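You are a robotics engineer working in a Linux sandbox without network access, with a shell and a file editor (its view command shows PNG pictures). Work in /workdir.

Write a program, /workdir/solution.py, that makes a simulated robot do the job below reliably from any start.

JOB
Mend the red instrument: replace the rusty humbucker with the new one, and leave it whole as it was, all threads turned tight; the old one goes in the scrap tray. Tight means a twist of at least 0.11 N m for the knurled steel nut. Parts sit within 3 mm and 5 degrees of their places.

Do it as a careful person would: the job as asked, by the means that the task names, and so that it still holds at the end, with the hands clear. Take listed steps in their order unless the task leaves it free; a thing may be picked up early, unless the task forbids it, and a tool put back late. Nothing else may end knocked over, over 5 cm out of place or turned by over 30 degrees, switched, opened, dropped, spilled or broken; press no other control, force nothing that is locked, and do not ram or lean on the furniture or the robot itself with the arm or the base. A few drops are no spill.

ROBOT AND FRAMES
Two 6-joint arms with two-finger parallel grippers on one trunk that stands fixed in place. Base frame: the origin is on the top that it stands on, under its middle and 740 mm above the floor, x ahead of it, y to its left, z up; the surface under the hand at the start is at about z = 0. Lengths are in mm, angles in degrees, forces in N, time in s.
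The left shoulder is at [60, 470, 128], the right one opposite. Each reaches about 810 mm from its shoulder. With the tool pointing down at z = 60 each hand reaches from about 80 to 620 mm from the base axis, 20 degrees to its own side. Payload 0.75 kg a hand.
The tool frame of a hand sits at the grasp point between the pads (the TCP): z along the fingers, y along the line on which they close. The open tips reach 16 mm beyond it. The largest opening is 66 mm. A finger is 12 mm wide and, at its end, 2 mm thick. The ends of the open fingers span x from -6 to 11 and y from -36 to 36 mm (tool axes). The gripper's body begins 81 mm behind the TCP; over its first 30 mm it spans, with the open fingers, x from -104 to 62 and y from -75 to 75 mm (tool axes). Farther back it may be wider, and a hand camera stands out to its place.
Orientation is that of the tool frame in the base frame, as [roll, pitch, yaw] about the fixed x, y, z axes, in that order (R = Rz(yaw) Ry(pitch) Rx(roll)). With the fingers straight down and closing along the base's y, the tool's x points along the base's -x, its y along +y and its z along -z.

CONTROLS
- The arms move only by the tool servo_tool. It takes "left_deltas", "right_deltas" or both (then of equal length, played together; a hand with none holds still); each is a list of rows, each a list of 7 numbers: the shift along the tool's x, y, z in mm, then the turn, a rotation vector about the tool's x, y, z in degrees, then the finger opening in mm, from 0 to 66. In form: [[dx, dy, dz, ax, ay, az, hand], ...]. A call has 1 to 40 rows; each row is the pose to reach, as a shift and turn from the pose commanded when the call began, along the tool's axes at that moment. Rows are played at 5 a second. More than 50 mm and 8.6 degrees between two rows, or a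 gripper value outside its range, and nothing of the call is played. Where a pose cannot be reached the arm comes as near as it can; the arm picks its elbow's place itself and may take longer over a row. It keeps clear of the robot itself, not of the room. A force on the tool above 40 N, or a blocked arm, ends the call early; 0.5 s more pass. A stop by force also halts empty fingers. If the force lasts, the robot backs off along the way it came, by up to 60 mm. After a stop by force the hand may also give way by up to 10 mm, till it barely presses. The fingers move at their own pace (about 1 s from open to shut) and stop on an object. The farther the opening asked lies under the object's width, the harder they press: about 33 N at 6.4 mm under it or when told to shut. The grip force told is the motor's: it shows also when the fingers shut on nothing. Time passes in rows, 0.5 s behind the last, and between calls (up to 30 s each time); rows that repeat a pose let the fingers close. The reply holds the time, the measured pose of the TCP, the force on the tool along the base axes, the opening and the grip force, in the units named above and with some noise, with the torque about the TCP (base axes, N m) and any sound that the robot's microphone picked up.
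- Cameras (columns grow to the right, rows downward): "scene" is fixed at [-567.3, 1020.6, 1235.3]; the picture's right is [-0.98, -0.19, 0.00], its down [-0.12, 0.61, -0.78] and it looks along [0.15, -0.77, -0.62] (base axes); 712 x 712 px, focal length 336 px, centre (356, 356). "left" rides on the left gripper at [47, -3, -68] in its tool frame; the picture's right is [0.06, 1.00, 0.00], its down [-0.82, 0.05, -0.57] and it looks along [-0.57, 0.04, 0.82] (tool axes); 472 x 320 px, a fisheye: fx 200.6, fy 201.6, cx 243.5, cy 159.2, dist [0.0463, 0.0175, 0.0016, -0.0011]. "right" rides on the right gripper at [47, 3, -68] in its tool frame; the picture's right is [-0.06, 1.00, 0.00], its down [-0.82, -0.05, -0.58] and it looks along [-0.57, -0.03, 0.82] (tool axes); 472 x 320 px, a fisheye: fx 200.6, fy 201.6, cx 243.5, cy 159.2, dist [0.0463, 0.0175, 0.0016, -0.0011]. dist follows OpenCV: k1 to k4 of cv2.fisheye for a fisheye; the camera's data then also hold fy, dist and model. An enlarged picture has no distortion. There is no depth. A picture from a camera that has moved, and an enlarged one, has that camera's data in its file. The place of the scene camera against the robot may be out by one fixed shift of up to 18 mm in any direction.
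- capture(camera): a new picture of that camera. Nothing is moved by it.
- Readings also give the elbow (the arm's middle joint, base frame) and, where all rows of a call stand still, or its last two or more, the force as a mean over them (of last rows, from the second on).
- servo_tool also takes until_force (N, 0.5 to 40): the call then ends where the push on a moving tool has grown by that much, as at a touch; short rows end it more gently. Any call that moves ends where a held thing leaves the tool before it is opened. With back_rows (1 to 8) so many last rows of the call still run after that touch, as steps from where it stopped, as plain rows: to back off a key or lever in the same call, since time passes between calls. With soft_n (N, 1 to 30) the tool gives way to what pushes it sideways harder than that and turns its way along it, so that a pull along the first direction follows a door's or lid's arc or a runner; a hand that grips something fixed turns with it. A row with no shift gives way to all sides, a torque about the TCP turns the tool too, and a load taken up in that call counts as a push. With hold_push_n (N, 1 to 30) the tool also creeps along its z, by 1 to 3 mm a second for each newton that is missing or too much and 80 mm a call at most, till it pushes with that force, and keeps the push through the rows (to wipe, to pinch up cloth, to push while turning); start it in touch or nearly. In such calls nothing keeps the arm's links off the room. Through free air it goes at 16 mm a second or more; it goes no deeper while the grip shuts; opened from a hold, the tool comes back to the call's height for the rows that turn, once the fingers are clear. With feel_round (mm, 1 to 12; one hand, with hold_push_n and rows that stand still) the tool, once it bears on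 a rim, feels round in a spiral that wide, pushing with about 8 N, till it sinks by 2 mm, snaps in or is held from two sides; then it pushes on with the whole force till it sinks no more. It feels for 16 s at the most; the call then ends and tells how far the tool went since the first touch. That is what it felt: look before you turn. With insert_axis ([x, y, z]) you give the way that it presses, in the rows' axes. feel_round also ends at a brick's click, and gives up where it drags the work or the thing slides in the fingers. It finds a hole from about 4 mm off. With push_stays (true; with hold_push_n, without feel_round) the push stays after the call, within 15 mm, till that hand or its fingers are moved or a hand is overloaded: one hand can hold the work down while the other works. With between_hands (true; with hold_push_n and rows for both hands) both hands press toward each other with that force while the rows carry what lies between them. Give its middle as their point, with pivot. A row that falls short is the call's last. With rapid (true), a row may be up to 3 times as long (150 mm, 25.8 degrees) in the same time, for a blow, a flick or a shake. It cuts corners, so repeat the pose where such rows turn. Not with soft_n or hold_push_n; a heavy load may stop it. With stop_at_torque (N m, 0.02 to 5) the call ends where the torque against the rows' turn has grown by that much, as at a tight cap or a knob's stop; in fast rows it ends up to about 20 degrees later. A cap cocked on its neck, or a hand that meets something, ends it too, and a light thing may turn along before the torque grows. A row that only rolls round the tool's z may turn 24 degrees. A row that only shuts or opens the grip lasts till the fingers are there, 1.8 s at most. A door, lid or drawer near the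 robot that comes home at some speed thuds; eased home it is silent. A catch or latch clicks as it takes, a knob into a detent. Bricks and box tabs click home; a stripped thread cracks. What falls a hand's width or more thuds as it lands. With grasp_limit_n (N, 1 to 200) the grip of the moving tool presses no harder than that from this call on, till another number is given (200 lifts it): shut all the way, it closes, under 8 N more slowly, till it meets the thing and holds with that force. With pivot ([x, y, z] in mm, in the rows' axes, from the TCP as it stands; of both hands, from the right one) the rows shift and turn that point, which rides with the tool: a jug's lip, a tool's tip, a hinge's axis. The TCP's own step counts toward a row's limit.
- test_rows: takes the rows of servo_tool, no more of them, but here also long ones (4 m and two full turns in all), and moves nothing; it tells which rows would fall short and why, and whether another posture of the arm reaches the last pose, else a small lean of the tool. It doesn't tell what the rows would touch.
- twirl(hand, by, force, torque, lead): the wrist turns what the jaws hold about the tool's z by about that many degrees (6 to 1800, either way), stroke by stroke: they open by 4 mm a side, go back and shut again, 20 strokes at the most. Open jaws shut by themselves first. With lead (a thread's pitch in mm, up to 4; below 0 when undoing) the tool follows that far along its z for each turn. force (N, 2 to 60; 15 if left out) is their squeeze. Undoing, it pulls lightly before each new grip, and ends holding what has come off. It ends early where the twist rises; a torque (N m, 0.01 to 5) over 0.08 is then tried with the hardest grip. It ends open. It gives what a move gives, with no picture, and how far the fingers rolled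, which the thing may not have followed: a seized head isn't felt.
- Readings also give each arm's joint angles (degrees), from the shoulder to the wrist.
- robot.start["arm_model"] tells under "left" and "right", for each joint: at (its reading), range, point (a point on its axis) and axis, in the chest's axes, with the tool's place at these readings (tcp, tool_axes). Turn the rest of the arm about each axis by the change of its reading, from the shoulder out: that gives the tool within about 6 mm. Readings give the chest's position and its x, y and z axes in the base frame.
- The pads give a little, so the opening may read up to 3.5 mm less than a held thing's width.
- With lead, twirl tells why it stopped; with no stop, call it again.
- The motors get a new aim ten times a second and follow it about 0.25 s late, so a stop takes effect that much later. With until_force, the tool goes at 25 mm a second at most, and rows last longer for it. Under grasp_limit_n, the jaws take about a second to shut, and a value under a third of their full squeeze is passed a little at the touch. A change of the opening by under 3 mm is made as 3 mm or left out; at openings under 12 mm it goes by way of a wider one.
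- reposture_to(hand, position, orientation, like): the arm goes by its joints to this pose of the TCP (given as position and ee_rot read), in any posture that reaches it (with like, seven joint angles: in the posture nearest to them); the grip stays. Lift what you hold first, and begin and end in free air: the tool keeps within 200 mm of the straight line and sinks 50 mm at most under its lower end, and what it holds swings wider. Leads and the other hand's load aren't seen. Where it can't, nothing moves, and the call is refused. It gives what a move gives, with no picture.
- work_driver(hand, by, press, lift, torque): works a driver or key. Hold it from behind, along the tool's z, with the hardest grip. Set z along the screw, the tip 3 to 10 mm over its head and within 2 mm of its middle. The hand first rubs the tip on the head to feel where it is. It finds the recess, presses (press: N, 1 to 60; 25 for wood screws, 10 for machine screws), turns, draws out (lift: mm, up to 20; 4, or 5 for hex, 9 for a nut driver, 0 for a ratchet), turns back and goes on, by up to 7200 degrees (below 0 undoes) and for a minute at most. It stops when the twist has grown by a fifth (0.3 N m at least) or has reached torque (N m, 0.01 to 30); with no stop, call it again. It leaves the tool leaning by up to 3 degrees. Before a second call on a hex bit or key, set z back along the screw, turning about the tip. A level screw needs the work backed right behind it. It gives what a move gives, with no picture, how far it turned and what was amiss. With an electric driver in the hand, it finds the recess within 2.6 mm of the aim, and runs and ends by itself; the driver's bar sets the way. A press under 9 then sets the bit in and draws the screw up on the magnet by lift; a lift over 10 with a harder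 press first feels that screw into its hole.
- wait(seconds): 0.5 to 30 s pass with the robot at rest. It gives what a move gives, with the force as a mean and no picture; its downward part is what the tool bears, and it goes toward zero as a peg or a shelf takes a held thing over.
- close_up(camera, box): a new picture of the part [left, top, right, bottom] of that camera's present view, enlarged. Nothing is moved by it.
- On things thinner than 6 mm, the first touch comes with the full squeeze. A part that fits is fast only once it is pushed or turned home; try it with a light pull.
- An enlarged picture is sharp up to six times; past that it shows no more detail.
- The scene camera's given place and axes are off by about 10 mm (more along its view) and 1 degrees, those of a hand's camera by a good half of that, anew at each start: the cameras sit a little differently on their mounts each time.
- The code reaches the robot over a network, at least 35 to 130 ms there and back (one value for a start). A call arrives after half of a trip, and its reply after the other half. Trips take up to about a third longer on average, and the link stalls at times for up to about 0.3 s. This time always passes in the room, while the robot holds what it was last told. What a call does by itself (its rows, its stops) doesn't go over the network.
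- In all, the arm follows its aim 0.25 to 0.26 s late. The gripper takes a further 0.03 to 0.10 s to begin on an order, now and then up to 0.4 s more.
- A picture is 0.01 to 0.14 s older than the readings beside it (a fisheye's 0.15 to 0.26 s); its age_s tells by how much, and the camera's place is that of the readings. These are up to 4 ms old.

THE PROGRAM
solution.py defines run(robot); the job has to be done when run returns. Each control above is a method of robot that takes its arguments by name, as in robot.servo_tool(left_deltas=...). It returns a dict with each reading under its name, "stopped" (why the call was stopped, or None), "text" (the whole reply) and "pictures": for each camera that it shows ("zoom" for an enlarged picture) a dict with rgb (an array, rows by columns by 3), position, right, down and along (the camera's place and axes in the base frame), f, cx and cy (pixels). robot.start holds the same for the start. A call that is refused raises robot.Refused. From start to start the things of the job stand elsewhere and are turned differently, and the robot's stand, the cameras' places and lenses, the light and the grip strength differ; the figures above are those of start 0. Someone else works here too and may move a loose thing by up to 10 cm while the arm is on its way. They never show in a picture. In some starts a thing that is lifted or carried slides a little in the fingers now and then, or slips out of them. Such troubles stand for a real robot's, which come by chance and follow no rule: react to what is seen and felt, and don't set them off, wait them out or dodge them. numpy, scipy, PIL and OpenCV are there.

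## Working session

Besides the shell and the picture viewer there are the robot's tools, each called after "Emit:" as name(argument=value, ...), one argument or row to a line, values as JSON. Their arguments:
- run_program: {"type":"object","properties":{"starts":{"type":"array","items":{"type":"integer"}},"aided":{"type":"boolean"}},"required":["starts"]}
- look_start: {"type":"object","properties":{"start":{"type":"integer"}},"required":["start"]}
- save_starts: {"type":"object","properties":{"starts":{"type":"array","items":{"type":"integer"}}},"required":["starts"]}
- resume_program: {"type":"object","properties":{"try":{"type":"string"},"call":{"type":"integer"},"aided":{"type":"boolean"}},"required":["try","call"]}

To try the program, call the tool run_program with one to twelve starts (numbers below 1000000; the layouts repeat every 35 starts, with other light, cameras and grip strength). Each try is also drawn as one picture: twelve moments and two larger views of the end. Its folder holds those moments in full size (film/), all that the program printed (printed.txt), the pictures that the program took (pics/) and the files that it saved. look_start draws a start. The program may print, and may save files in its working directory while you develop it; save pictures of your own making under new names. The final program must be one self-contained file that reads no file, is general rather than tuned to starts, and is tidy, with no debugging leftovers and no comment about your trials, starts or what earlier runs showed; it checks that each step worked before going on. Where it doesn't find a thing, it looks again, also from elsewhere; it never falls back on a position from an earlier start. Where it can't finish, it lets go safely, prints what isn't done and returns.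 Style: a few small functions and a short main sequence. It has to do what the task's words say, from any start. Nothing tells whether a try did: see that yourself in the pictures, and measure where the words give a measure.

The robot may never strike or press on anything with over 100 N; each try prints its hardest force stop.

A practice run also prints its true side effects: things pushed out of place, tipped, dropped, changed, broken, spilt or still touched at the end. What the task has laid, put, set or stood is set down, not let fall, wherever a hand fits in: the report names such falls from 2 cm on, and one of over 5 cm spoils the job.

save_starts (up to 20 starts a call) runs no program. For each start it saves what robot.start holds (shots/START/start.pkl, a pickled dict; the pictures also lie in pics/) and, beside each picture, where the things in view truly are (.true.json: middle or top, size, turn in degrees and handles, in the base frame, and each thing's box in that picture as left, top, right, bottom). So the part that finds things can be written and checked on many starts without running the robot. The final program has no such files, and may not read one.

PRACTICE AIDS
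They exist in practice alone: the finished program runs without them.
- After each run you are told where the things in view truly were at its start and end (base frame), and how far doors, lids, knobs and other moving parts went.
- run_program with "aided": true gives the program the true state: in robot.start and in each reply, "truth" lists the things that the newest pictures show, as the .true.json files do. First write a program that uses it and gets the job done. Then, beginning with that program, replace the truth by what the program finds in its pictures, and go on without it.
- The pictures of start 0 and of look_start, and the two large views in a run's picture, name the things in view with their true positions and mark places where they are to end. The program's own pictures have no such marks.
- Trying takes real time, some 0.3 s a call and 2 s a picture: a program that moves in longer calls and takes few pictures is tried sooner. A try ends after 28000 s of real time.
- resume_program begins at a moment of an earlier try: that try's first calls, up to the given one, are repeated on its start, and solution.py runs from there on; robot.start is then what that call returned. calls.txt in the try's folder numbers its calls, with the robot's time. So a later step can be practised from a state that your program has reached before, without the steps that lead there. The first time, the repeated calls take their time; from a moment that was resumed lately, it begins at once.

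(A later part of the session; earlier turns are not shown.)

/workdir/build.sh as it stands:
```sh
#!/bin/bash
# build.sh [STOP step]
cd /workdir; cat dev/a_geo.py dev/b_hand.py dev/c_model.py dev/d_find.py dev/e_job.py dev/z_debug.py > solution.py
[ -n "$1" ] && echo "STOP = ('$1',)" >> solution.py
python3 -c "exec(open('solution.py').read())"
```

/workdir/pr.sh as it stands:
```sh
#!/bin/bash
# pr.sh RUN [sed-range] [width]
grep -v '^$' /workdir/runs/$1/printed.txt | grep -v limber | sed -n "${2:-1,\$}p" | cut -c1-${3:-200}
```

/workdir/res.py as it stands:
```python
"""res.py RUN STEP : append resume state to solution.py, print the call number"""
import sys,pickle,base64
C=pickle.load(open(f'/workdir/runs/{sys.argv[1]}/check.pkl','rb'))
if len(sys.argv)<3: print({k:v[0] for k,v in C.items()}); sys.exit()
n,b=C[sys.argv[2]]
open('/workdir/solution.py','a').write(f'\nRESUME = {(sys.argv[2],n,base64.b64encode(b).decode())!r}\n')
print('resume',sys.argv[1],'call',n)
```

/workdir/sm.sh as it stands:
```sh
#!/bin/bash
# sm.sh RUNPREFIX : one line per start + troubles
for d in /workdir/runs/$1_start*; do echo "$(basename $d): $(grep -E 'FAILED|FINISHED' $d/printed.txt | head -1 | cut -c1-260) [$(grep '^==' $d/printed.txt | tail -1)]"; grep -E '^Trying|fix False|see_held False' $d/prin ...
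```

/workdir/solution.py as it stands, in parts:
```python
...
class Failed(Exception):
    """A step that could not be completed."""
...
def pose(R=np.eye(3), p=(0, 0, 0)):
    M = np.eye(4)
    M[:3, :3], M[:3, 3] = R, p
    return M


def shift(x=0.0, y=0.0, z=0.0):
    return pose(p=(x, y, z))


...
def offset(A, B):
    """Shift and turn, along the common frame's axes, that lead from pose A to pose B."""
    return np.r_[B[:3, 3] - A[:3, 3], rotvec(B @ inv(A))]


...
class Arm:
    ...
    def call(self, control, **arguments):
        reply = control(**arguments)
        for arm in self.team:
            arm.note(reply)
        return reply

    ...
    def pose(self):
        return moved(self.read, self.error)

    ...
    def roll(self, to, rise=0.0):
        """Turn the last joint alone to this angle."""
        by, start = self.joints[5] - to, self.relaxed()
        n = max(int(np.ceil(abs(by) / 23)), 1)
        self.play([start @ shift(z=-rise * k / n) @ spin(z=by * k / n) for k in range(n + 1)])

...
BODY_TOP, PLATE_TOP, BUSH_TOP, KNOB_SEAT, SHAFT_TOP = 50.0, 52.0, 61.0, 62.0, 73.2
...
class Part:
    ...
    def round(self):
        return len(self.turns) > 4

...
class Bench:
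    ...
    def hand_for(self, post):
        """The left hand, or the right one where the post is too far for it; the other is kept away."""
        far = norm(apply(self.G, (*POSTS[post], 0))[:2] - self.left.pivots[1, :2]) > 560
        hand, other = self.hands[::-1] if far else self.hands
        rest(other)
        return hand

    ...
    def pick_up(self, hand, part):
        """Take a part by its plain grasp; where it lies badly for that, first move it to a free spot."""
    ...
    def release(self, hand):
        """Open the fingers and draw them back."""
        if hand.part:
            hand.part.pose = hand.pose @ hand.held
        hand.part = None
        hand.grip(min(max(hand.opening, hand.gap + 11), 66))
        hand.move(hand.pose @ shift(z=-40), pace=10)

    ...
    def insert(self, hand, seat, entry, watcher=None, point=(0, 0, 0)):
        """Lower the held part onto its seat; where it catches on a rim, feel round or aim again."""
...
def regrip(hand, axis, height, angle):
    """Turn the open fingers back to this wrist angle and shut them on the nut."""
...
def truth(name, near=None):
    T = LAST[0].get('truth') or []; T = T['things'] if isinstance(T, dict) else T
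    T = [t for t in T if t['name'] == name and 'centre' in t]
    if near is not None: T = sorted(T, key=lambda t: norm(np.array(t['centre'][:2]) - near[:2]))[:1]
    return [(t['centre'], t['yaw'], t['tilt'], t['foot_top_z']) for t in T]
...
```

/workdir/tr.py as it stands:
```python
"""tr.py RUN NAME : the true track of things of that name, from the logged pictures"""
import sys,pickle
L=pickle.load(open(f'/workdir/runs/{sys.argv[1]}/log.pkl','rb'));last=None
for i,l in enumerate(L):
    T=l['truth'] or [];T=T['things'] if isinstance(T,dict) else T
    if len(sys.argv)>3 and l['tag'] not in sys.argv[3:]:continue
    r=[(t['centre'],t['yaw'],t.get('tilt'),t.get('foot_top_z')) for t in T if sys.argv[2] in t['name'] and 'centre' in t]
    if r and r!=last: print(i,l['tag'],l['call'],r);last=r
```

Emit:
run_program(
  starts=[0,27,31,8,1,3],
  aided=true,
)

```text
start 0: the program ran to its end; ended at 1438 s after 1091 calls; force stops 0; side effects: none; picture: runs/044_start0/film.png
truly, at the start (base frame, mm): new humbucker middle [169.0, -265.0, 14.0], turned 145.0 degrees; scratch plate middle [349.0, 17.0, 58.0], turned -90.0 degrees; knurled steel nut middle [277.0, 65.0, 56.0], turned -90.0 degrees; dome knob middle [277.0, 65.0, 71.0], turned -90.0 degrees; rusty humbucker middle [366.0, -13.0, 50.0], turned -90.0 degrees; scrap tray top [319.0, -349.0, 4.0], turned -81.0 degrees; bass neck middle [415.0, 566.0, 13.0], turned -90.0 degrees; scrap tray middle [319.0, -349.0, 15.0], turned -81.0 degrees; bass tuner middle [204.0, 440.0, 28.0], turned -88.0 degrees; bass tuner middle [201.0, 555.0, 28.0], turned -94.0 degrees; bass tuner middle [202.0, 325.0, 28.0], turned -92.0 degrees; folded teal t-shirt middle [324.0, -648.0, 31.0],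 turned -89.0 degrees; folded teal t-shirt middle [327.0, -644.0, 10.0], turned -91.0 degrees; bass tuner middle [204.0, 670.0, 28.0], turned -87.0 degrees; leaflet middle [606.0, 757.0, 133.0], turned -90.0 degrees; leaflet middle [616.0, -102.0, 133.0], turned -93.0 degrees
truly, at the end (base frame, mm): new humbucker middle [366.0, -13.0, 50.0], turned 90.0 degrees; scratch plate middle [349.0, 16.0, 58.0], turned -90.0 degrees; knurled steel nut middle [277.0, 65.0, 56.0], turned -80.0 degrees; knurled steel nut middle [270.0, 15.0, 56.0], turned -107.0 degrees; knurled steel nut middle [266.0, -33.0, 56.0], turned -101.0 degrees; dome knob middle [277.0, 65.0, 71.0], turned -93.0 degrees; dome knob middle [270.0, 15.0, 71.0], turned -106.0 degrees; rusty humbucker middle [313.0, -353.0, 18.0], turned -170.0 degrees; scrap tray top [319.0, -349.0, 4.0], turned -81.0 degrees; scrap tray middle [319.0, -349.0, 15.0], turned -81.0 degrees; bass tuner middle [202.0, 325.0, 28.0], turned -92.0 degrees; bass tuner middle [204.0, 440.0, 28.0], turned -88.0 degrees; bass neck middle [415.0, 566.0, 13.0], turned -90.0 degrees; leaflet middle [616.0, -102.0, 133.0], turned -93.0 degrees; bass tuner middle [201.0, 555.0, 28.0], turned -94.0 degrees; folded teal t-shirt middle [324.0, -648.0, 31.0], turned -89.0 degrees

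start 27: the program ran to its end; ended at 1085 s after 860 calls; force stops 0; side effects: none; picture: runs/044_start27/film.png
truly, at the start (base frame, mm): new humbucker middle [191.0, 10.0, 14.0], turned -4.0 degrees; scratch plate middle [349.0, 17.0, 58.0], turned -90.0 degrees; knurled steel nut middle [277.0, 65.0, 56.0], turned -90.0 degrees; knurled steel nut middle [270.0, 15.0, 56.0], turned -90.0 degrees; knurled steel nut middle [266.0, -33.0, 56.0], turned -90.0 degrees; dome knob middle [277.0, 65.0, 71.0], turned -90.0 degrees; dome knob middle [270.0, 15.0, 71.0], turned -90.0 degrees; rusty humbucker middle [366.0, -13.0, 50.0], turned -90.0 degrees; scrap tray top [204.0, -309.0, 4.0], turned 125.0 degrees; scrap tray middle [204.0, -309.0, 15.0], turned 125.0 degrees; bass tuner middle [202.0, 325.0, 28.0], turned -92.0 degrees; leaflet middle [605.0, -102.0, 133.0], turned -87.0 degrees
truly, at the end (base frame, mm): new humbucker middle [366.0, -13.0, 50.0], turned -90.0 degrees; scratch plate middle [350.0, 16.0, 58.0], turned -90.0 degrees; knurled steel nut middle [277.0, 65.0, 56.0], turned -98.0 degrees; knurled steel nut middle [295.0, 168.0, 4.0], turned -71.0 degrees; knurled steel nut middle [200.0, 220.0, 4.0], turned -71.0 degrees; dome knob middle [245.0, 179.0, 9.0], turned -92.0 degrees; dome knob middle [227.0, 133.0, 9.0], turned -92.0 degrees; rusty humbucker middle [196.0, -318.0, 18.0], turned -144.0 degrees; scrap tray top [204.0, -309.0, 4.0], turned 125.0 degrees; scrap tray middle [204.0, -309.0, 15.0], turned 125.0 degrees; bass tuner middle [202.0, 325.0, 28.0], turned -92.0 degrees; bass tuner middle [204.0, 440.0, 28.0], turned -88.0 degrees; leaflet middle [605.0, -102.0, 133.0], turned -87.0 degrees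; folded teal t-shirt middle [324.0, -648.0, 31.0], turned -89.0 degrees; folded teal t-shirt middle [327.0, -644.0, 10.0], turned -91.0 degrees

start 31: the program ran to its end; ended at 420 s after 310 calls; force stops 0; side effects: none; picture: runs/044_start31/film.png
truly, at the start (base frame, mm): new humbucker middle [137.0, -188.0, 14.0], turned 26.0 degrees; scratch plate middle [349.0, -33.0, 58.0], turned -90.0 degrees; knurled steel nut middle [266.0, -83.0, 56.0], turned -90.0 degrees; rusty humbucker middle [366.0, -63.0, 50.0], turned -90.0 degrees; scrap tray top [287.0, -438.0, 4.0], turned 53.0 degrees; bass neck middle [415.0, 516.0, 13.0], turned -90.0 degrees; scrap tray middle [287.0, -438.0, 15.0], turned 53.0 degrees; bass tuner middle [201.0, 505.0, 28.0], turned -94.0 degrees; bass tuner middle [204.0, 390.0, 28.0], turned -88.0 degrees; folded teal t-shirt middle [324.0, -698.0, 31.0], turned -89.0 degrees; bass tuner middle [204.0, 620.0, 28.0], turned -87.0 degrees; leaflet middle [605.0, 707.0, 133.0], turned -90.0 degrees; folded teal t-shirt middle [327.0, -694.0, 10.0], turned -91.0 degrees; bass tuner middle [202.0, 275.0, 28.0], turned -92.0 degrees; leaflet middle [608.0, -117.0, 133.0], turned -85.0 degrees
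truly, at the end (base frame, mm): new humbucker middle [137.0, -188.0, 14.0], turned 26.0 degrees; scratch plate middle [349.0, -33.0, 58.0], turned -90.0 degrees; knurled steel nut middle [291.0, 117.0, 4.0], turned -70.0 degrees; knurled steel nut middle [195.0, 126.0, 4.0], turned -71.0 degrees; knurled steel nut middle [266.0, -83.0, 56.0], turned -90.0 degrees; dome knob middle [244.0, 131.0, 9.0], turned -90.0 degrees; dome knob middle [230.0, 84.0, 9.0], turned -102.0 degrees; rusty humbucker middle [366.0, -63.0, 50.0], turned -90.0 degrees; scrap tray top [287.0, -438.0, 4.0], turned 53.0 degrees; bass tuner middle [202.0, 275.0, 28.0], turned -92.0 degrees; bass tuner middle [204.0, 390.0, 28.0], turned -88.0 degrees; bass neck middle [415.0, 516.0, 13.0], turned -90.0 degrees; leaflet middle [608.0, -117.0, 133.0], turned -85.0 degrees; bass tuner middle [201.0, 505.0, 28.0], turned -94.0 degrees; scrap tray middle [287.0, -438.0, 15.0], turned 53.0 degrees; bass tuner middle [204.0, 620.0, 28.0], turned -87.0 degrees

start 8: the program ran to its end; ended at 100 s after 140 calls; force stops 0; side effects: none; picture: runs/044_start8/film.png
truly, at the start (base frame, mm): new humbucker middle [78.0, -312.0, 14.0], turned -51.0 degrees; scratch plate middle [349.0, 17.0, 58.0], turned -90.0 degrees; knurled steel nut middle [277.0, 65.0, 56.0], turned -90.0 degrees; knurled steel nut middle [270.0, 15.0, 56.0], turned -90.0 degrees; knurled steel nut middle [266.0, -33.0, 56.0], turned -90.0 degrees; dome knob middle [277.0, 65.0, 71.0], turned -90.0 degrees; dome knob middle [270.0, 15.0, 71.0], turned -90.0 degrees; rusty humbucker middle [366.0, -13.0, 50.0], turned -90.0 degrees; scrap tray top [362.0, -381.0, 4.0], turned -111.0 degrees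; scrap tray middle [362.0, -381.0, 15.0], turned -111.0 degrees; folded teal t-shirt middle [324.0, -648.0, 31.0], turned -89.0 degrees; folded teal t-shirt middle [327.0, -644.0, 10.0], turned -91.0 degrees; bass tuner middle [202.0, 325.0, 28.0], turned -92.0 degrees; leaflet middle [622.0, -113.0, 133.0], turned -89.0 degrees
truly, at the end (base frame, mm): new humbucker middle [78.0, -312.0, 14.0], turned -51.0 degrees; scratch plate middle [349.0, 17.0, 58.0], turned -90.0 degrees; knurled steel nut middle [266.0, -33.0, 56.0], turned -90.0 degrees; dome knob middle [277.0, 65.0, 71.0], turned -90.0 degrees; dome knob middle [270.0, 15.0, 71.0], turned -90.0 degrees; rusty humbucker middle [366.0, -13.0, 50.0], turned -90.0 degrees; scrap tray top [362.0, -381.0, 4.0], turned -111.0 degrees; scrap tray middle [362.0, -381.0, 15.0], turned -111.0 degrees; bass tuner middle [202.0, 325.0, 28.0], turned -92.0 degrees; bass tuner middle [204.0, 440.0, 28.0], turned -88.0 degrees; folded teal t-shirt middle [324.0, -648.0, 31.0], turned -89.0 degrees; folded teal t-shirt middle [327.0, -644.0, 10.0], turned -91.0 degrees; bass neck middle [415.0, 566.0, 13.0], turned -90.0 degrees; bass tuner middle [201.0, 555.0, 28.0], turned -94.0 degrees; leaflet middle [622.0, -113.0, 133.0], turned -89.0 degrees

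start 1: the program ran to its end; ended at 1511 s after 1210 calls; force stops 0; side effects: none; picture: runs/044_start1/film.png
truly, at the start (base frame, mm): new humbucker middle [253.0, -275.0, 14.0], turned 87.0 degrees; scratch plate middle [349.0, 17.0, 58.0], turned -90.0 degrees; knurled steel nut middle [277.0, 65.0, 56.0], turned -90.0 degrees; knurled steel nut middle [270.0, 15.0, 56.0], turned -90.0 degrees; knurled steel nut middle [266.0, -33.0, 56.0], turned -90.0 degrees; dome knob middle [277.0, 65.0, 71.0], turned -90.0 degrees; dome knob middle [270.0, 15.0, 71.0], turned -90.0 degrees; rusty humbucker middle [366.0, -13.0, 50.0], turned -90.0 degrees; leaflet middle [623.0, -112.0, 133.0], turned -92.0 degrees; scrap tray middle [519.0, -424.0, 15.0], turned -85.0 degrees; bass tuner middle [202.0, 325.0, 28.0], turned -92.0 degrees
truly, at the end (base frame, mm): new humbucker middle [366.0, -13.0, 50.0], turned 90.0 degrees; scratch plate middle [350.0, 16.0, 58.0], turned -90.0 degrees; knurled steel nut middle [277.0, 65.0, 56.0], turned 145.0 degrees; knurled steel nut middle [201.0, 224.0, 4.0], turned -67.0 degrees; dome knob middle [247.0, 179.0, 9.0], turned -90.0 degrees; dome knob middle [229.0, 135.0, 9.0], turned -89.0 degrees; rusty humbucker middle [509.0, -430.0, 18.0], turned -176.0 degrees; scrap tray top [519.0, -424.0, 4.0], turned -85.0 degrees; bass tuner middle [202.0, 325.0, 28.0], turned -92.0 degrees; bass tuner middle [204.0, 440.0, 28.0], turned -88.0 degrees; scrap tray middle [519.0, -424.0, 15.0], turned -85.0 degrees; bass neck middle [415.0, 566.0, 13.0], turned -90.0 degrees; leaflet middle [623.0, -112.0, 133.0], turned -92.0 degrees; bass tuner middle [201.0, 555.0, 28.0], turned -94.0 degrees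; folded teal t-shirt middle [324.0, -648.0, 31.0], turned -89.0 degrees; folded teal t-shirt middle [327.0, -644.0, 10.0], turned -91.0 degrees

start 3: the program ran to its end; ended at 1475 s after 1143 calls; force stops 0; side effects: none; picture: runs/044_start3/film.png
truly, at the start (base frame, mm): new humbucker middle [237.0, -276.0, 14.0], turned 84.0 degrees; scratch plate middle [349.0, 17.0, 58.0], turned -90.0 degrees; knurled steel nut middle [277.0, 65.0, 56.0], turned -90.0 degrees; knurled steel nut middle [270.0, 15.0, 56.0], turned -90.0 degrees; knurled steel nut middle [266.0, -33.0, 56.0], turned -90.0 degrees; dome knob middle [277.0, 65.0, 71.0], turned -90.0 degrees; dome knob middle [270.0, 15.0, 71.0], turned -90.0 degrees; rusty humbucker middle [366.0, -13.0, 50.0], turned -90.0 degrees; scrap tray top [375.0, -360.0, 4.0], turned -89.0 degrees; scrap tray middle [375.0, -360.0, 15.0], turned -89.0 degrees; leaflet middle [620.0, -174.0, 133.0], turned -87.0 degrees; bass tuner middle [202.0, 325.0, 28.0], turned -92.0 degrees
truly, at the end (base frame, mm): new humbucker middle [367.0, -13.0, 50.0], turned 90.0 degrees; scratch plate middle [350.0, 16.0, 58.0], turned -90.0 degrees; knurled steel nut middle [277.0, 65.0, 56.0], turned -76.0 degrees; knurled steel nut middle [270.0, 15.0, 56.0], turned -87.0 degrees; knurled steel nut middle [266.0, -33.0, 56.0], turned -88.0 degrees; dome knob middle [277.0, 65.0, 71.0], turned -93.0 degrees; dome knob middle [270.0, 15.0, 71.0], turned -92.0 degrees; rusty humbucker middle [362.0, -362.0, 18.0], turned 180.0 degrees; scrap tray top [375.0, -360.0, 4.0], turned -89.0 degrees; bass tuner middle [202.0, 325.0, 28.0], turned -92.0 degrees; scrap tray middle [375.0, -360.0,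 15.0], turned -89.0 degrees; bass tuner middle [204.0, 440.0, 28.0], turned -88.0 degrees; leaflet middle [620.0, -174.0, 133.0], turned -87.0 degrees; bass neck middle [415.0, 566.0, 13.0], turned -90.0 degrees; bass tuner middle [201.0, 555.0, 28.0], turned -94.0 degrees; folded teal t-shirt middle [324.0, -648.0, 31.0], turned -89.0 degrees
```

```bash
cd /workdir && ./sm.sh 044; ./pr.sh 044_start0 | sed -n '/== knob1/,$p' | cut -c1-170 | tail -32
```

```text
044_start0: FINISHED [== clear call 1083]
044_start1: FAILED nut0 the nut lies out of the left hand's reach || 7.50 times; it has an f, cx and cy of its own ['run', 'do_up_nut', 'handle', 'pick_up', 'g', 'choose_grasp'] [== nut0 call 589]
      1  > fix False [ 3.52  2.16  1.81 -0.48  1.76  4.62]
      1  > fix False [-0.68  2.6  -0.23  0.18  0.87  3.76]
      1 Trying again: the fingers missed the nut
      4 Trying again: the left hand met something on its way
      1 Trying again: the nut is not where it was
044_start27: FAILED nut0 the left hand fell short of its goal ||  ['run', 'do_up_nut', 'handle', 'release', 'move', 'move', 'rows', 'play'] [== nut0 call 596]
      1 Trying again: the left hand fell short of its goal
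      3 Trying again: the left hand met something on its way
      1 Trying again: the new humbucker is not where it was
      1 Trying again: the right hand met something on its way
      1 Trying again: the scratch plate slipped out of the fingers
044_start3: FINISHED [== clear call 1135]
044_start31: FAILED undo2 the right hand cannot reach [265. -85. 111.] ||  ['run', 'undo_nut', 'take_off', 'handle', 'release', 'move', 'move'] [== undo2 call 279]
      1 Trying again: the right hand fell short of its goal
044_start8: FAILED supplies the new humbucker is nowhere to be seen || 2.87 times; it has an f, cx and cy of its own ['run', 'find_supplies', 'g', 'search'] [== supplies call 41]
 > fix True [ 0.14 -0.09  0.11 -0.47  3.98 -2.07]
   fit knob_model #[206] share 0.82 d [-0.03 -0.   -0.09] [-0.2   0.12  0.02]
 > see_held True [-0.31 -0.02 -0.59  0.37  0.15  0.05]
  l feel [270.4   9.1  80.9] miss [ 0.5  1.  -1.7] [ 0.4  0.3 -0. ] gap 19.3 c1061 stopped in row 7 (left hand): the force on the tool changed by as much as was asked; th
  l feel [270.4   9.1  80.9] miss [ 0.8  0.5 -1.7] [ 0.1  0.2 -0. ] gap 19.3 c1062 
  l press at [269.9   8.   82.5] j6 69.2 F [-2.6, 4.4, 7.6] Tz 0.04 gap 19.3 c1064 
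   fit knob_model #[207] share 0.84 d [0.15 0.16 0.39] [ 0.25  0.01 -0.15]
 > see_held True [-0.3   0.06 -0.62  0.04  0.19  0.18]
  l grip at [270.    8.   82.6] j6 69.2 F [1.7, -3.5, 1.4] Tz 0.01 gap 30.3 c1066 
  l release [269.7   7.9 122.6] miss [-1.1 -0.4  2.6] [-0.2  0.  -0.3] gap 30.3 c1067 
   fit closed_model #[208, 209] share 1.00 d [0.51 0.37 0.4 ] [-0.19 -0.01  0.33]
 > fix True [-0.37 -0.46 -0.29 -0.27  4.   -2.4 ]
   fit knob_model #[210] share 0.83 d [-0.15 -0.92  1.26] [ 0.27 -0.55  0.13]
 > check_seated knob [-0.06 -0.88  1.26  0.27 -0.55  0.13]
  l onto_shaft [273.2   8.3 107.7] miss [ 0.4 -0.3  1.7] [-0.2  0.1 -0. ] gap 6.5 c1071 
  l feel [273.2   8.3  99.7] miss [-0.5 -0.4  1. ] [-0.1  0.1 -0. ] gap 6.5 c1072 
  l feel [273.2   8.3  92.7] miss [-0.7  0.3 -2.8] [-0.   0.1  0.1] gap 6.8 c1074 stopped in row 4 (left hand): the force on the tool changed by as much as was asked; the
  l feel [273.2   8.3  92.7] miss [-0.7 -0.5 -3. ] [-0.1  0.2  0.1] gap 6.5 c1076 stopped in row 3 (left hand): the force on the tool changed by as much as was asked; the
  l press at [274.3   6.5  95. ] j6 68.4 F [-3.9, 6.7, 23.9] Tz -0.01 gap 7.0 c1078 heard: snap
  l onto_shaft [273.2   8.3 120.7] miss [-0.  -0.2  3.3] [-0.2  0.1  0.1] gap 6.5 c1079 
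  l grip at [273.2   7.5 117.6] j6 68.3 F [0.0, -0.1, -1.7] Tz 0.02 gap 29.5 c1080 
   fit closed_model #[211, 212] share 0.99 d [ 0.01 -0.13 -0.15] [0.14 0.08 0.01]
 > fix True [-0.38 -0.32 -0.15 -0.41  3.92 -2.41]
   fit knob_model #[213] share 0.86 d [-0.41 -0.58  0.11] [ 0.07 -0.77 -0.23]
 > check_seated knob [-0.29 -0.57  0.11  0.07 -0.77 -0.23]
== clear call 1083
  l rise [273.3   7.5 136. ] miss [-0.6  0.3  3.4] [-0.3 -0.1 -0.1] gap 29.5 c1084 
  l travel [300. 260. 220.] miss [ 0.6 -1.6 -5.2] [0.5 0.5 0.1] gap 29.5 c1085 
 > tune left sag [ 0.08 -0.48 -0.55 -0.02  0.05  0.08] friction [0.09 0.62 0.45 0.23 0.22 0.14]
  l travel [300. 260. 220.] miss [-0.1 -0.2  0.2] [-0.1  0.2  0.1] gap 29.5 c1091 
FINISHED
. . . . . 
```

```bash
cd /workdir && ./pr.sh 044_start1 | sed -n '/== nut0/,$p' | grep -v '   fit' | cut -c1-210 | awk '/Trying/{c++} c<2' | tail -42
```

```text
  l roll at [277.4  69.7  69.9] j6 142.7 F [-0.8, 2.2, 0.2] Tz 0.08 gap 16.2 c847 
  l roll at [277.2  69.5  69.9] j6 120.8 F [-1.0, 2.2, 1.4] Tz 0.01 gap 16.0 c853 
  l roll at [276.9  69.4  69.8] j6 99.6 F [-0.9, 3.8, -0.2] Tz 0.02 gap 16.0 c854 
  l roll at [276.8  69.6  69.8] j6 78.3 F [-1.1, 3.2, 1.9] Tz 0.01 gap 16.0 c855 
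  l roll at [276.7  69.8  69.8] j6 57.0 F [-1.6, 4.5, 0.1] Tz 0.02 gap 16.0 c856 
  l roll at [276.9  70.2  69.7] j6 35.6 F [-1.8, 3.0, 0.1] Tz 0.02 gap 16.0 c857 
  l roll at [277.1  70.4  69.7] j6 13.7 F [-0.9, 4.3, -0.6] Tz 0.03 gap 16.0 c858 
  l roll at [277.3  70.5  69.6] j6 -8.1 F [-0.2, 2.4, 0.3] Tz 0.01 gap 16.0 c859 
  l roll at [277.4  70.6  69.4] j6 -29.8 F [-0.5, 1.6, 0.9] Tz 0.0 gap 16.0 c860 
  l roll at [277.6  70.6  69.4] j6 -50.9 F [1.5, -1.5, -0.3] Tz 0.03 gap 16.0 c861 
  l roll at [277.8  70.4  69.3] j6 -72.3 F [1.2, -1.4, 0.9] Tz 0.01 gap 16.0 c862 
  l roll at [278.1  70.3  69.4] j6 -93.8 F [1.5, -2.5, 0.2] Tz 0.03 gap 16.0 c863 
  l roll at [278.3  70.1  69.3] j6 -114.6 F [1.9, -3.1, 1.2] Tz 0.08 gap 16.0 c864 
  l roll at [278.1  69.9  69.3] j6 -135.9 F [1.1, -0.1, 0.0] Tz 0.15 gap 16.0 c870 
  l roll at [278.1  69.8  69.3] j6 -139.4 F [0.6, -1.8, 2.5] Tz 0.15 gap 15.8 c876 
  l roll at [278.   69.8  69.3] j6 -142.8 F [-1.0, 1.6, -0.2] Tz 0.14 gap 16.0 c882 
  l roll at [278.   69.8  69.3] j6 -146.1 F [-0.2, 0.7, -0.1] Tz 0.14 gap 16.0 c888 
  l roll at [278.   69.8  69.3] j6 -149.6 F [-1.5, 0.8, -0.2] Tz 0.15 gap 16.0 c894 
  l roll at [278.   69.9  69.3] j6 -153.3 F [-0.4, 0.7, 0.1] Tz 0.16 gap 16.0 c900 
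  l roll at [278.   69.9  69.3] j6 -156.5 F [-0.1, 1.7, 1.7] Tz 0.19 gap 16.0 c906 
  l roll at [278.   69.9  69.2] j6 -159.6 F [1.2, -3.3, 3.2] Tz 0.19 gap 16.0 c912 
 > tightening_stroke 0.105 idle 0.020
  l grip at [276.7  68.1  69.3] j6 -160.4 F [1.0, -4.2, 1.1] Tz 0.05 gap 27.7 c918 
  l roll at [276.9  67.6  69.6] j6 164.8 F [1.1, -2.0, 0.7] Tz -0.01 gap 27.9 c919 
  l feel [278.4  69.6  70.5] miss [2.1 1.2 0.2] [ 0.1  0.1 -0.1] gap 27.9 c920 
  l reach [278.5  69.6  70.3] miss [ 2.4  1.6 -0.1] [ 0.1 -0.2  0. ] gap 27.9 c921 
  l reach [278.5  69.3  70.4] miss [ 0.4  0.9 -0.1] [ 0.1  0.1 -0.3] gap 27.9 c922 
  l reach [278.4  69.6  70.5] miss [1.8 1.5 0.1] [ 0.2 -0.1  0.3] gap 27.9 c923 
  l reach [278.5  69.2  70.4] miss [-0.1  0.6  0.2] [ 0.1  0.1 -0.1] gap 27.9 c924 
  l reach [278.2  69.5  70.5] miss [-0.5  0.6  0.3] [ 0.3  0.2 -0.1] gap 27.9 c925 
  l grip at [277.8  69.   70.4] j6 164.7 F [-3.2, 4.4, -1.2] Tz 0.02 gap 15.8 c926 
  l roll at [277.1  66.8  70.5] j6 143.7 F [0.3, -0.2, -0.5] Tz 0.07 gap 16.0 c927 
  l roll at [276.8  66.1  70.5] j6 140.7 F [0.2, -2.6, 0.6] Tz 0.1 gap 15.5 c928 
 > tightening_stroke 0.062 idle 0.020
  l grip at [276.7  65.1  70.4] j6 140.1 F [1.9, -3.8, 1.7] Tz 0.01 gap 28.3 c934 
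  l roll at [276.8  65.2  70.3] j6 165.0 F [-0.6, 0.4, -0.6] Tz 0.03 gap 28.3 c935 
  l feel [278.4  69.6  70.5] miss [2.5 1.4 0.1] [ 0.2 -0.2  0.1] gap 28.3 c936 
  l reach [278.4  69.6  70.4] miss [1.  1.  0.1] [ 0.2 -0.1  0.1] gap 28.3 c937 
  l reach [278.5  69.3  70.3] miss [-0.8  0.   0.2] [-0.1  0.1  0.1] gap 28.3 c938 
  l reach [278.4  69.6  70.5] miss [ 0.9  0.3 -1.2] [ 0.  -0.2 -0.1] gap 28.3 c939 
  l grip at [278.   69.3  71.8] j6 164.3 F [0.8, -0.5, -0.2] Tz -0.01 gap 15.8 c940 
  l roll at [277.3  66.7  71.7] j6 142.8 F [1.5, -4.7, -0.8] Tz 0.01 gap 15.8 c941 
```

```bash
cd /workdir && python3 tr.py 044_start1 nut nut0 | cut -c1-200 | head -14
```

```text
125 nut0 602 [([196.0, 176.0, 4.0], -70.0, 0, [0.0, 8.0]), ([297.0, 164.0, 4.0], -56.0, 0, [0.0, 8.0]), ([201.0, 224.0, 4.0], -67.0, 0, [0.0, 8.0])]
127 nut0 608 [([197.0, 174.0, 34.0], -71.0, 1, [30.0, 38.0]), ([297.0, 164.0, 4.0], -56.0, 0, [0.0, 8.0]), ([201.0, 224.0, 4.0], -67.0, 0, [0.0, 8.0])]
128 nut0 617 [([279.0, 63.0, 103.0], -71.0, 4, [98.0, 108.0]), ([297.0, 164.0, 4.0], -56.0, 0, [0.0, 8.0]), ([201.0, 224.0, 4.0], -67.0, 0, [0.0, 8.0])]
130 nut0 619 [([279.0, 63.0, 103.0], -71.0, 4, [98.0, 107.0]), ([297.0, 164.0, 4.0], -56.0, 0, [0.0, 8.0]), ([201.0, 224.0, 4.0], -67.0, 0, [0.0, 8.0])]
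131 nut0 621 [([276.0, 64.0, 82.0], -71.0, 1, [78.0, 86.0]), ([297.0, 164.0, 4.0], -56.0, 0, [0.0, 8.0]), ([201.0, 224.0, 4.0], -67.0, 0, [0.0, 8.0])]
134 nut0 626 [([277.0, 64.0, 81.0], -71.0, 0, [77.0, 85.0]), ([297.0, 164.0, 4.0], -56.0, 0, [0.0, 8.0]), ([201.0, 224.0, 4.0], -67.0, 0, [0.0, 8.0])]
137 nut0 634 [([277.0, 65.0, 61.0], -71.0, 0, [57.0, 65.0]), ([297.0, 164.0, 4.0], -56.0, 0, [0.0, 8.0]), ([201.0, 224.0, 4.0], -67.0, 0, [0.0, 8.0])]
138 nut0 718 [([277.0, 65.0, 56.0], -97.0, 0, [52.0, 60.0]), ([297.0, 164.0, 4.0], -56.0, 0, [0.0, 8.0]), ([201.0, 224.0, 4.0], -67.0, 0, [0.0, 8.0])]
145 nut0 772 [([276.0, 65.0, 92.0], -106.0, 0, [88.0, 96.0]), ([297.0, 164.0, 4.0], -56.0, 0, [0.0, 8.0]), ([201.0, 224.0, 4.0], -67.0, 0, [0.0, 8.0])]
146 nut0 774 [([278.0, 66.0, 100.0], -106.0, 1, [96.0, 104.0]), ([297.0, 164.0, 4.0], -56.0, 0, [0.0, 8.0]), ([201.0, 224.0, 4.0], -67.0, 0, [0.0, 8.0])]
148 nut0 776 [([278.0, 66.0, 100.0], -106.0, 1, [96.0, 105.0]), ([297.0, 164.0, 4.0], -56.0, 0, [0.0, 8.0]), ([201.0, 224.0, 4.0], -67.0, 0, [0.0, 8.0])]
149 nut0 778 [([277.0, 64.0, 82.0], -107.0, 1, [78.0, 86.0]), ([297.0, 164.0, 4.0], -56.0, 0, [0.0, 8.0]), ([201.0, 224.0, 4.0], -67.0, 0, [0.0, 8.0])]
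152 nut0 784 [([277.0, 65.0, 81.0], -106.0, 1, [77.0, 86.0]), ([297.0, 164.0, 4.0], -56.0, 0, [0.0, 8.0]), ([201.0, 224.0, 4.0], -67.0, 0, [0.0, 8.0])]
154 nut0 786 [([277.0, 65.0, 82.0], -106.0, 1, [77.0, 86.0]), ([297.0, 164.0, 4.0], -56.0, 0, [0.0, 8.0]), ([201.0, 224.0, 4.0], -67.0, 0, [0.0, 8.0])]
```

```bash
cd /workdir && ./pr.sh 044_start1 | sed -n '/== nut0/,$p' | grep -v '   fit' | cut -c1-190 | awk '/Trying/{c++} c<1' | tail -24; echo; ./pr.sh 044_start27 | sed -n '/== nut0/,$p' | grep -v '   fit' | cut -c1-190 | awk '/Trying/{c++} c<1' | tail -24; grep -B3 Trying runs/044_start1/printed.txt | head -5 | cut -c1-300
```

```text
  l roll at [278.3  70.3  70.7] j6 -94.1 F [1.4, -3.1, -0.2] Tz 0.04 gap 16.0 c682 
  l roll at [278.5  69.9  70.9] j6 -115.9 F [1.6, -2.2, -0.8] Tz -0.01 gap 16.0 c683 
  l roll at [278.5  69.5  70.8] j6 -137.4 F [2.2, -3.3, -1.0] Tz 0.06 gap 16.0 c684 
  l roll at [278.2  69.1  70.7] j6 -158.9 F [2.3, -4.4, 1.1] Tz 0.02 gap 16.0 c685 
  l roll at [278.1  69.   70.7] j6 -164.1 F [2.2, -2.0, 1.1] Tz -0.02 gap 16.0 c686 
 > tightening_stroke 0.000 idle 0.020
  l grip at [278.5  68.6  70.6] j6 -164.2 F [2.7, -3.6, -0.1] Tz 0.01 gap 27.9 c687 
  l roll at [277.7  67.7  70.6] j6 165.0 F [1.3, -0.9, 0.7] Tz 0.0 gap 27.9 c688 
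  l feel [278.6  69.3  70.5] miss [ 1.3  1.2 -0.4] [0.2 0.1 0.3] gap 27.9 c689 
  l reach [278.6  68.9  70.8] miss [-0.5 -0.   0. ] [-0.2  0.1  0.1] gap 27.9 c690 
  l grip at [277.9  68.1  70.8] j6 165.0 F [0.0, 0.1, 0.4] Tz -0.03 gap 16.0 c691 
  l roll at [277.1  67.8  70.9] j6 143.5 F [-1.8, 2.6, -0.2] Tz 0.02 gap 16.0 c692 
  l roll at [276.2  68.   70.6] j6 122.2 F [-2.1, 3.2, 0.3] Tz 0.01 gap 16.0 c693 
  l roll at [275.6  68.5  70.7] j6 100.7 F [-2.7, 2.5, 1.3] Tz 0.04 gap 16.0 c694 
  l roll at [275.4  69.2  70.5] j6 79.5 F [-0.6, 2.9, 1.3] Tz 0.06 gap 16.0 c695 
  l roll at [275.5  69.8  70.6] j6 57.7 F [-0.8, 3.4, 0.7] Tz 0.0 gap 16.0 c696 
  l roll at [275.4  70.5  70.6] j6 35.8 F [-1.5, 4.0, -0.3] Tz -0.01 gap 16.0 c697 
  l roll at [275.9  71.3  70.4] j6 14.2 F [-1.3, 3.9, 2.3] Tz -0.02 gap 16.0 c698 
  l roll at [276.5  71.4  70.6] j6 -7.6 F [-0.1, 0.9, 0.5] Tz 0.0 gap 16.0 c699 
  l roll at [277.2  71.7  70.5] j6 -29.2 F [-0.1, 0.0, -0.2] Tz 0.02 gap 16.0 c700 
  l roll at [278.1  71.6  70.6] j6 -50.4 F [-0.7, 3.0, 0.2] Tz 0.02 gap 16.0 c701 
  l roll at [278.7  71.7  70.4] j6 -71.1 F [2.7, -2.5, 0.9] Tz 0.1 gap 15.8 c702 
  l roll at [280.6  71.8  70.4] j6 -93.6 F [1.3, -2.3, -0.3] Tz 0.0 gap 15.5 c708 
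  l roll at [287.5  71.7  70.9] j6 -114.6 F [6.5, -5.6, -5.2] Tz 0.04 gap 8.0 c709 

  l grip at [280.5  69.1  69.5] j6 165.0 F [0.2, 1.2, 0.8] Tz 0.05 gap 15.8 c707 
  l roll at [279.8  69.2  69.2] j6 143.3 F [-1.1, -0.4, 1.9] Tz -0.01 gap 15.8 c708 
  l roll at [279.4  69.3  69.2] j6 121.9 F [-1.3, 2.0, 1.1] Tz 0.01 gap 15.8 c709 
  l roll at [279.3  69.4  69.4] j6 100.2 F [-1.6, 2.9, 0.2] Tz 0.0 gap 15.8 c710 
  l roll at [279.1  69.8  69.4] j6 78.7 F [-0.9, 3.9, 2.8] Tz 0.0 gap 15.8 c711 
  l roll at [278.8  70.4  69.4] j6 57.1 F [-1.6, 2.7, 1.7] Tz -0.01 gap 15.8 c712 
  l roll at [279.   70.9  69.3] j6 35.7 F [0.6, 0.2, 4.1] Tz 0.06 gap 15.8 c713 
  l roll at [279.4  71.2  69.2] j6 14.2 F [-1.3, 2.8, 2.9] Tz 0.04 gap 15.8 c714 
  l roll at [279.8  71.5  69.3] j6 -7.1 F [-0.6, 4.0, 0.6] Tz 0.04 gap 15.8 c715 
  l roll at [280.3  71.9  69.3] j6 -28.3 F [-0.5, 2.7, -0.1] Tz 0.07 gap 15.8 c716 
  l roll at [280.4  71.9  69.3] j6 -31.8 F [-0.9, 1.6, -0.1] Tz 0.05 gap 15.8 c717 
  l roll at [281.1  71.5  69.4] j6 -53.0 F [-0.1, -0.1, 2.2] Tz 0.1 gap 15.8 c723 
  l roll at [281.5  71.8  69.3] j6 -74.5 F [0.3, -0.5, 1.7] Tz 0.15 gap 15.8 c729 
  l roll at [281.6  71.8  69.4] j6 -77.8 F [-2.3, 3.2, 0.4] Tz 0.17 gap 15.8 c735 
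  l roll at [281.8  71.8  69.4] j6 -81.3 F [-1.2, 1.4, 0.9] Tz 0.22 gap 15.8 c741 
  l roll at [282.3  72.   69.5] j6 -85.0 F [1.0, -2.3, 0.2] Tz 0.15 gap 15.8 c747 
 > tightening_stroke 0.135 idle 0.020
  l grip at [282.3  72.4  69.6] j6 -85.7 F [-0.9, 3.3, -0.7] Tz -0.05 gap 28.1 c753 
  l roll at [282.4  71.8  69.5] j6 164.6 F [-1.0, 1.9, -1.2] Tz -0.04 gap 28.1 c754 
  l feel [281.1  70.4  70.5] miss [-1.1  0.1  1.2] [ 0.1  0.2 -0.4] gap 28.1 c755 
  l reach [281.1  70.3  70.5] miss [-0.1  0.3 -0.8] [ 0.1 -0.   0. ] gap 28.1 c756 
  l grip at [280.4  69.6  71.2] j6 164.7 F [-0.7, -0.9, 0.0] Tz -0.05 gap 16.5 c757 
  l roll at [280.   69.2  71.3] j6 143.7 F [0.0, -1.7, 0.4] Tz 0.05 gap 15.8 c758 
  l roll at [277.8  66.3  71.1] j6 122.0 F [1.0, -5.4, 0.0] Tz -0.01 gap 15.2 c759 
  l roll at [278.7  71.7  70.4] j6 -71.1 F [2.7, -2.5, 0.9] Tz 0.1 gap 15.8 c702 
  l roll at [280.6  71.8  70.4] j6 -93.6 F [1.3, -2.3, -0.3] Tz 0.0 gap 15.5 c708 
  l roll at [287.5  71.7  70.9] j6 -114.6 F [6.5, -5.6, -5.2] Tz 0.04 gap 8.0 c709 
Trying again: the left hand met something on its way
--
```

```bash
cd /workdir && cat > dev/t12.py <<'E'

def do_up_nut(bench, k):
    hand, nut = bench.hand_for(k), bench.nuts[k]
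    bench.pick_up(hand, nut)
    bench.insert(hand, shift(z=5) @ nut.seat, 20 if k < 2 else 9)
    axis, home, hand.part = (hand.pose @ hand.held)[:2, 3], hand.joints[5], None
    def yaw():
        hand.robot.close_up(camera=hand.side, box=[200, 100, 300, 200]); t = truth('knurled steel nut', np.r_[axis, 0]); return t[0][1] if t else None
    print('@ set', yaw(), axis, nut.seat[:2, 3])
    for stroke in range(6):
        regrip(hand, axis, PLATE_TOP + max(6.5 - 0.9 * stroke, 2.5), 165)
        a = hand.joints[5]; hand.roll(-165, rise=-0.9); print('@ stroke', a, hand.joints[5], yaw(), hand.readings['finger_force'])
    regrip(hand, axis, PLATE_TOP + 2.5, 165)
    hand.roll(15); print('@', yaw())
    p0 = None
    for i in range(40):
        before = hand.pose
        hand.roll(hand.joints[5] - 4.5)
        T = [hand.readings['wrist_torque'][2]]
        for s in (0.5, 0.5, 0.5, 3):
            hand.call(hand.robot.wait, seconds=s); T.append(hand.readings['wrist_torque'][2])
        d = (inv(before) @ hand.pose)[:2, 3]
        print('@', hand.joints[5], yaw(), np.array(T), round(np.mean(T), 3), d.round(1), hand.gap, np.array(hand.readings['ft_force']) @ hand.pose[:3, :2])
        if p0 is None and np.mean(T) > 0.08: p0 = hand.pose; i0 = i
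        if p0 is not None and (norm(offset(p0, hand.pose)[:2]) > 4 or i > i0 + 12): break
    bench.release(hand)
    raise Failed('end of test')
E
./build.sh && cat dev/t12.py >> solution.py && python3 res.py 044_start1 nut0
```

```text
resume 044_start1 call 589
```

Emit:
resume_program(
  try="044_start1",
  call=589,
  aided=true,
)

```text
start 1: the program ran to its end; ended at 1130 s after 257 calls; force stops 0; side effects: none; picture: runs/045_start1/film.png
truly, at the start (base frame, mm): new humbucker middle [253.0, -275.0, 14.0], turned 87.0 degrees; scratch plate middle [349.0, 17.0, 58.0], turned -90.0 degrees; knurled steel nut middle [277.0, 65.0, 56.0], turned -90.0 degrees; knurled steel nut middle [270.0, 15.0, 56.0], turned -90.0 degrees; knurled steel nut middle [266.0, -33.0, 56.0], turned -90.0 degrees; dome knob middle [277.0, 65.0, 71.0], turned -90.0 degrees; dome knob middle [270.0, 15.0, 71.0], turned -90.0 degrees; rusty humbucker middle [366.0, -13.0, 50.0], turned -90.0 degrees; leaflet middle [623.0, -112.0, 133.0], turned -92.0 degrees; scrap tray middle [519.0, -424.0, 15.0], turned -85.0 degrees; bass tuner middle [202.0, 325.0, 28.0], turned -92.0 degrees
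truly, at the end (base frame, mm): new humbucker middle [366.0, -13.0, 50.0], turned 90.0 degrees; scratch plate middle [350.0, 17.0, 58.0], turned -90.0 degrees; knurled steel nut middle [277.0, 65.0, 56.0], turned -91.0 degrees; knurled steel nut middle [201.0, 224.0, 4.0], turned -67.0 degrees; dome knob middle [247.0, 179.0, 9.0], turned -90.0 degrees; dome knob middle [229.0, 135.0, 9.0], turned -89.0 degrees; rusty humbucker middle [509.0, -430.0, 18.0], turned -176.0 degrees; scrap tray top [519.0, -424.0, 4.0], turned -85.0 degrees; bass tuner middle [202.0, 325.0, 28.0], turned -92.0 degrees; scrap tray middle [519.0, -424.0, 15.0], turned -85.0 degrees; leaflet middle [623.0, -112.0, 133.0], turned -92.0 degrees; bass tuner middle [204.0, 440.0, 28.0], turned -88.0 degrees; folded teal t-shirt middle [324.0, -648.0, 31.0], turned -89.0 degrees; folded teal t-shirt middle [327.0, -644.0, 10.0], turned -91.0 degrees
```

```bash
cd /workdir && grep '^@' runs/045_start1/printed.txt | cut -c1-130
```

```text
@ set -71.0 [278.74  69.69] [278.49  69.63]
@ stroke 165.0 -164.5 -40.0 27.1
@ stroke 165.3 -164.3 -8.0 27.1
@ stroke 164.6 -164.2 29.0 27.0
@ stroke 165.1 -164.3 64.0 27.0
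@ stroke 164.7 -164.0 101.0 26.6
@ stroke 163.8 -164.6 137.0 26.9
@ -9.0
@ 11.4 -13.0 [ 0.06  0.06 -0.03  0.02 -0.05] 0.012 [-0.1  0.1] 16.0 [0.43 0.57]
@ 7.4 -17.0 [ 0.05 -0.01  0.04  0.01  0.01] 0.02 [0.1 0.1] 16.0 [1.09 1.19]
@ 3.2 -21.0 [0.06 0.05 0.04 0.03 0.01] 0.038 [-0.1  0.1] 16.0 [1.08 0.04]
@ -0.7 -24.0 [0.01 0.08 0.03 0.04 0.03] 0.038 [0. 0.] 16.0 [0.48 0.18]
@ -4.6 -28.0 [0.04 0.06 0.04 0.03 0.02] 0.038 [-0.1  0.1] 16.0 [0.62 0.33]
@ -8.7 -32.0 [0.02 0.03 0.03 0.04 0.03] 0.03 [0.  0.1] 16.0 [0.47 0.43]
@ -12.9 -36.0 [0.05 0.04 0.02 0.06 0.04] 0.042 [0. 0.] 16.0 [ 0.17 -0.14]
@ -16.8 -40.0 [0.04 0.01 0.01 0.   0.06] 0.024 [-0.   0.1] 16.0 [ 1.47 -0.84]
@ -20.7 -44.0 [0.08 0.05 0.06 0.05 0.03] 0.054 [0. 0.] 16.0 [0.43 0.79]
@ -24.7 -48.0 [0.03 0.01 0.05 0.03 0.04] 0.032 [-0.2 -0. ] 16.0 [ 1.3  -0.63]
@ -28.5 -52.0 [0.08 0.05 0.04 0.04 0.02] 0.046 [0.1 0.1] 16.0 [0.39 0.23]
@ -32.5 -56.0 [0.08 0.06 0.06 0.06 0.07] 0.066 [-0.1 -0. ] 16.0 [ 3.71 -1.98]
@ -36.3 -59.0 [0.08 0.06 0.06 0.06 0.06] 0.064 [-0.   0.1] 16.0 [ 0.67 -0.44]
@ -40.2 -63.0 [0.11 0.08 0.05 0.11 0.09] 0.088 [0.  0.1] 15.8 [-0.66  0.29]
@ -44.2 -67.0 [0.1  0.08 0.05 0.07 0.04] 0.068 [0. 0.] 15.8 [1.03 0.51]
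@ -48.3 -71.0 [0.13 0.1  0.07 0.02 0.06] 0.076 [0.  0.1] 15.8 [-0.08  0.12]
@ -52.0 -74.0 [0.14 0.11 0.09 0.08 0.06] 0.096 [0.  0.1] 15.8 [-0.23  0.28]
@ -55.8 -77.0 [0.15 0.12 0.1  0.06 0.11] 0.108 [ 0.1 -0. ] 15.8 [-0.43  0.51]
@ -59.7 -80.0 [0.17 0.17 0.1  0.09 0.06] 0.118 [-0.  -0.1] 15.8 [-0.44  0.01]
@ -63.6 -83.0 [0.19 0.17 0.13 0.09 0.05] 0.126 [ 0. -0.] 16.0 [-0.06 -0.3 ]
@ -67.5 -85.0 [0.24 0.19 0.13 0.09 0.09] 0.148 [-0.   0.1] 16.0 [ 2.15 -3.  ]
@ -71.2 -88.0 [0.24 0.17 0.13 0.08 0.08] 0.14 [0.1 0. ] 16.0 [-0.2   0.69]
@ -75.0 -89.0 [0.27 0.17 0.1  0.14 0.1 ] 0.156 [0.3 0. ] 16.0 [ 1.43 -4.19]
@ -78.6 -90.0 [0.25 0.14 0.13 0.11 0.08] 0.142 [0.6 0.3] 16.2 [ 2.33 -5.  ]
@ -82.3 -91.0 [0.18 0.2  0.12 0.17 0.12] 0.158 [0.4 0.1] 16.2 [ 0.43 -0.32]
@ -86.5 -91.0 [ 0.05  0.03  0.03  0.01 -0.01] 0.022 [0.7 0.2] 16.0 [1.04 3.06]
@ -90.8 -91.0 [0.06 0.07 0.02 0.03 0.  ] 0.036 [0.9 0.5] 15.3 [0.56 3.22]
```

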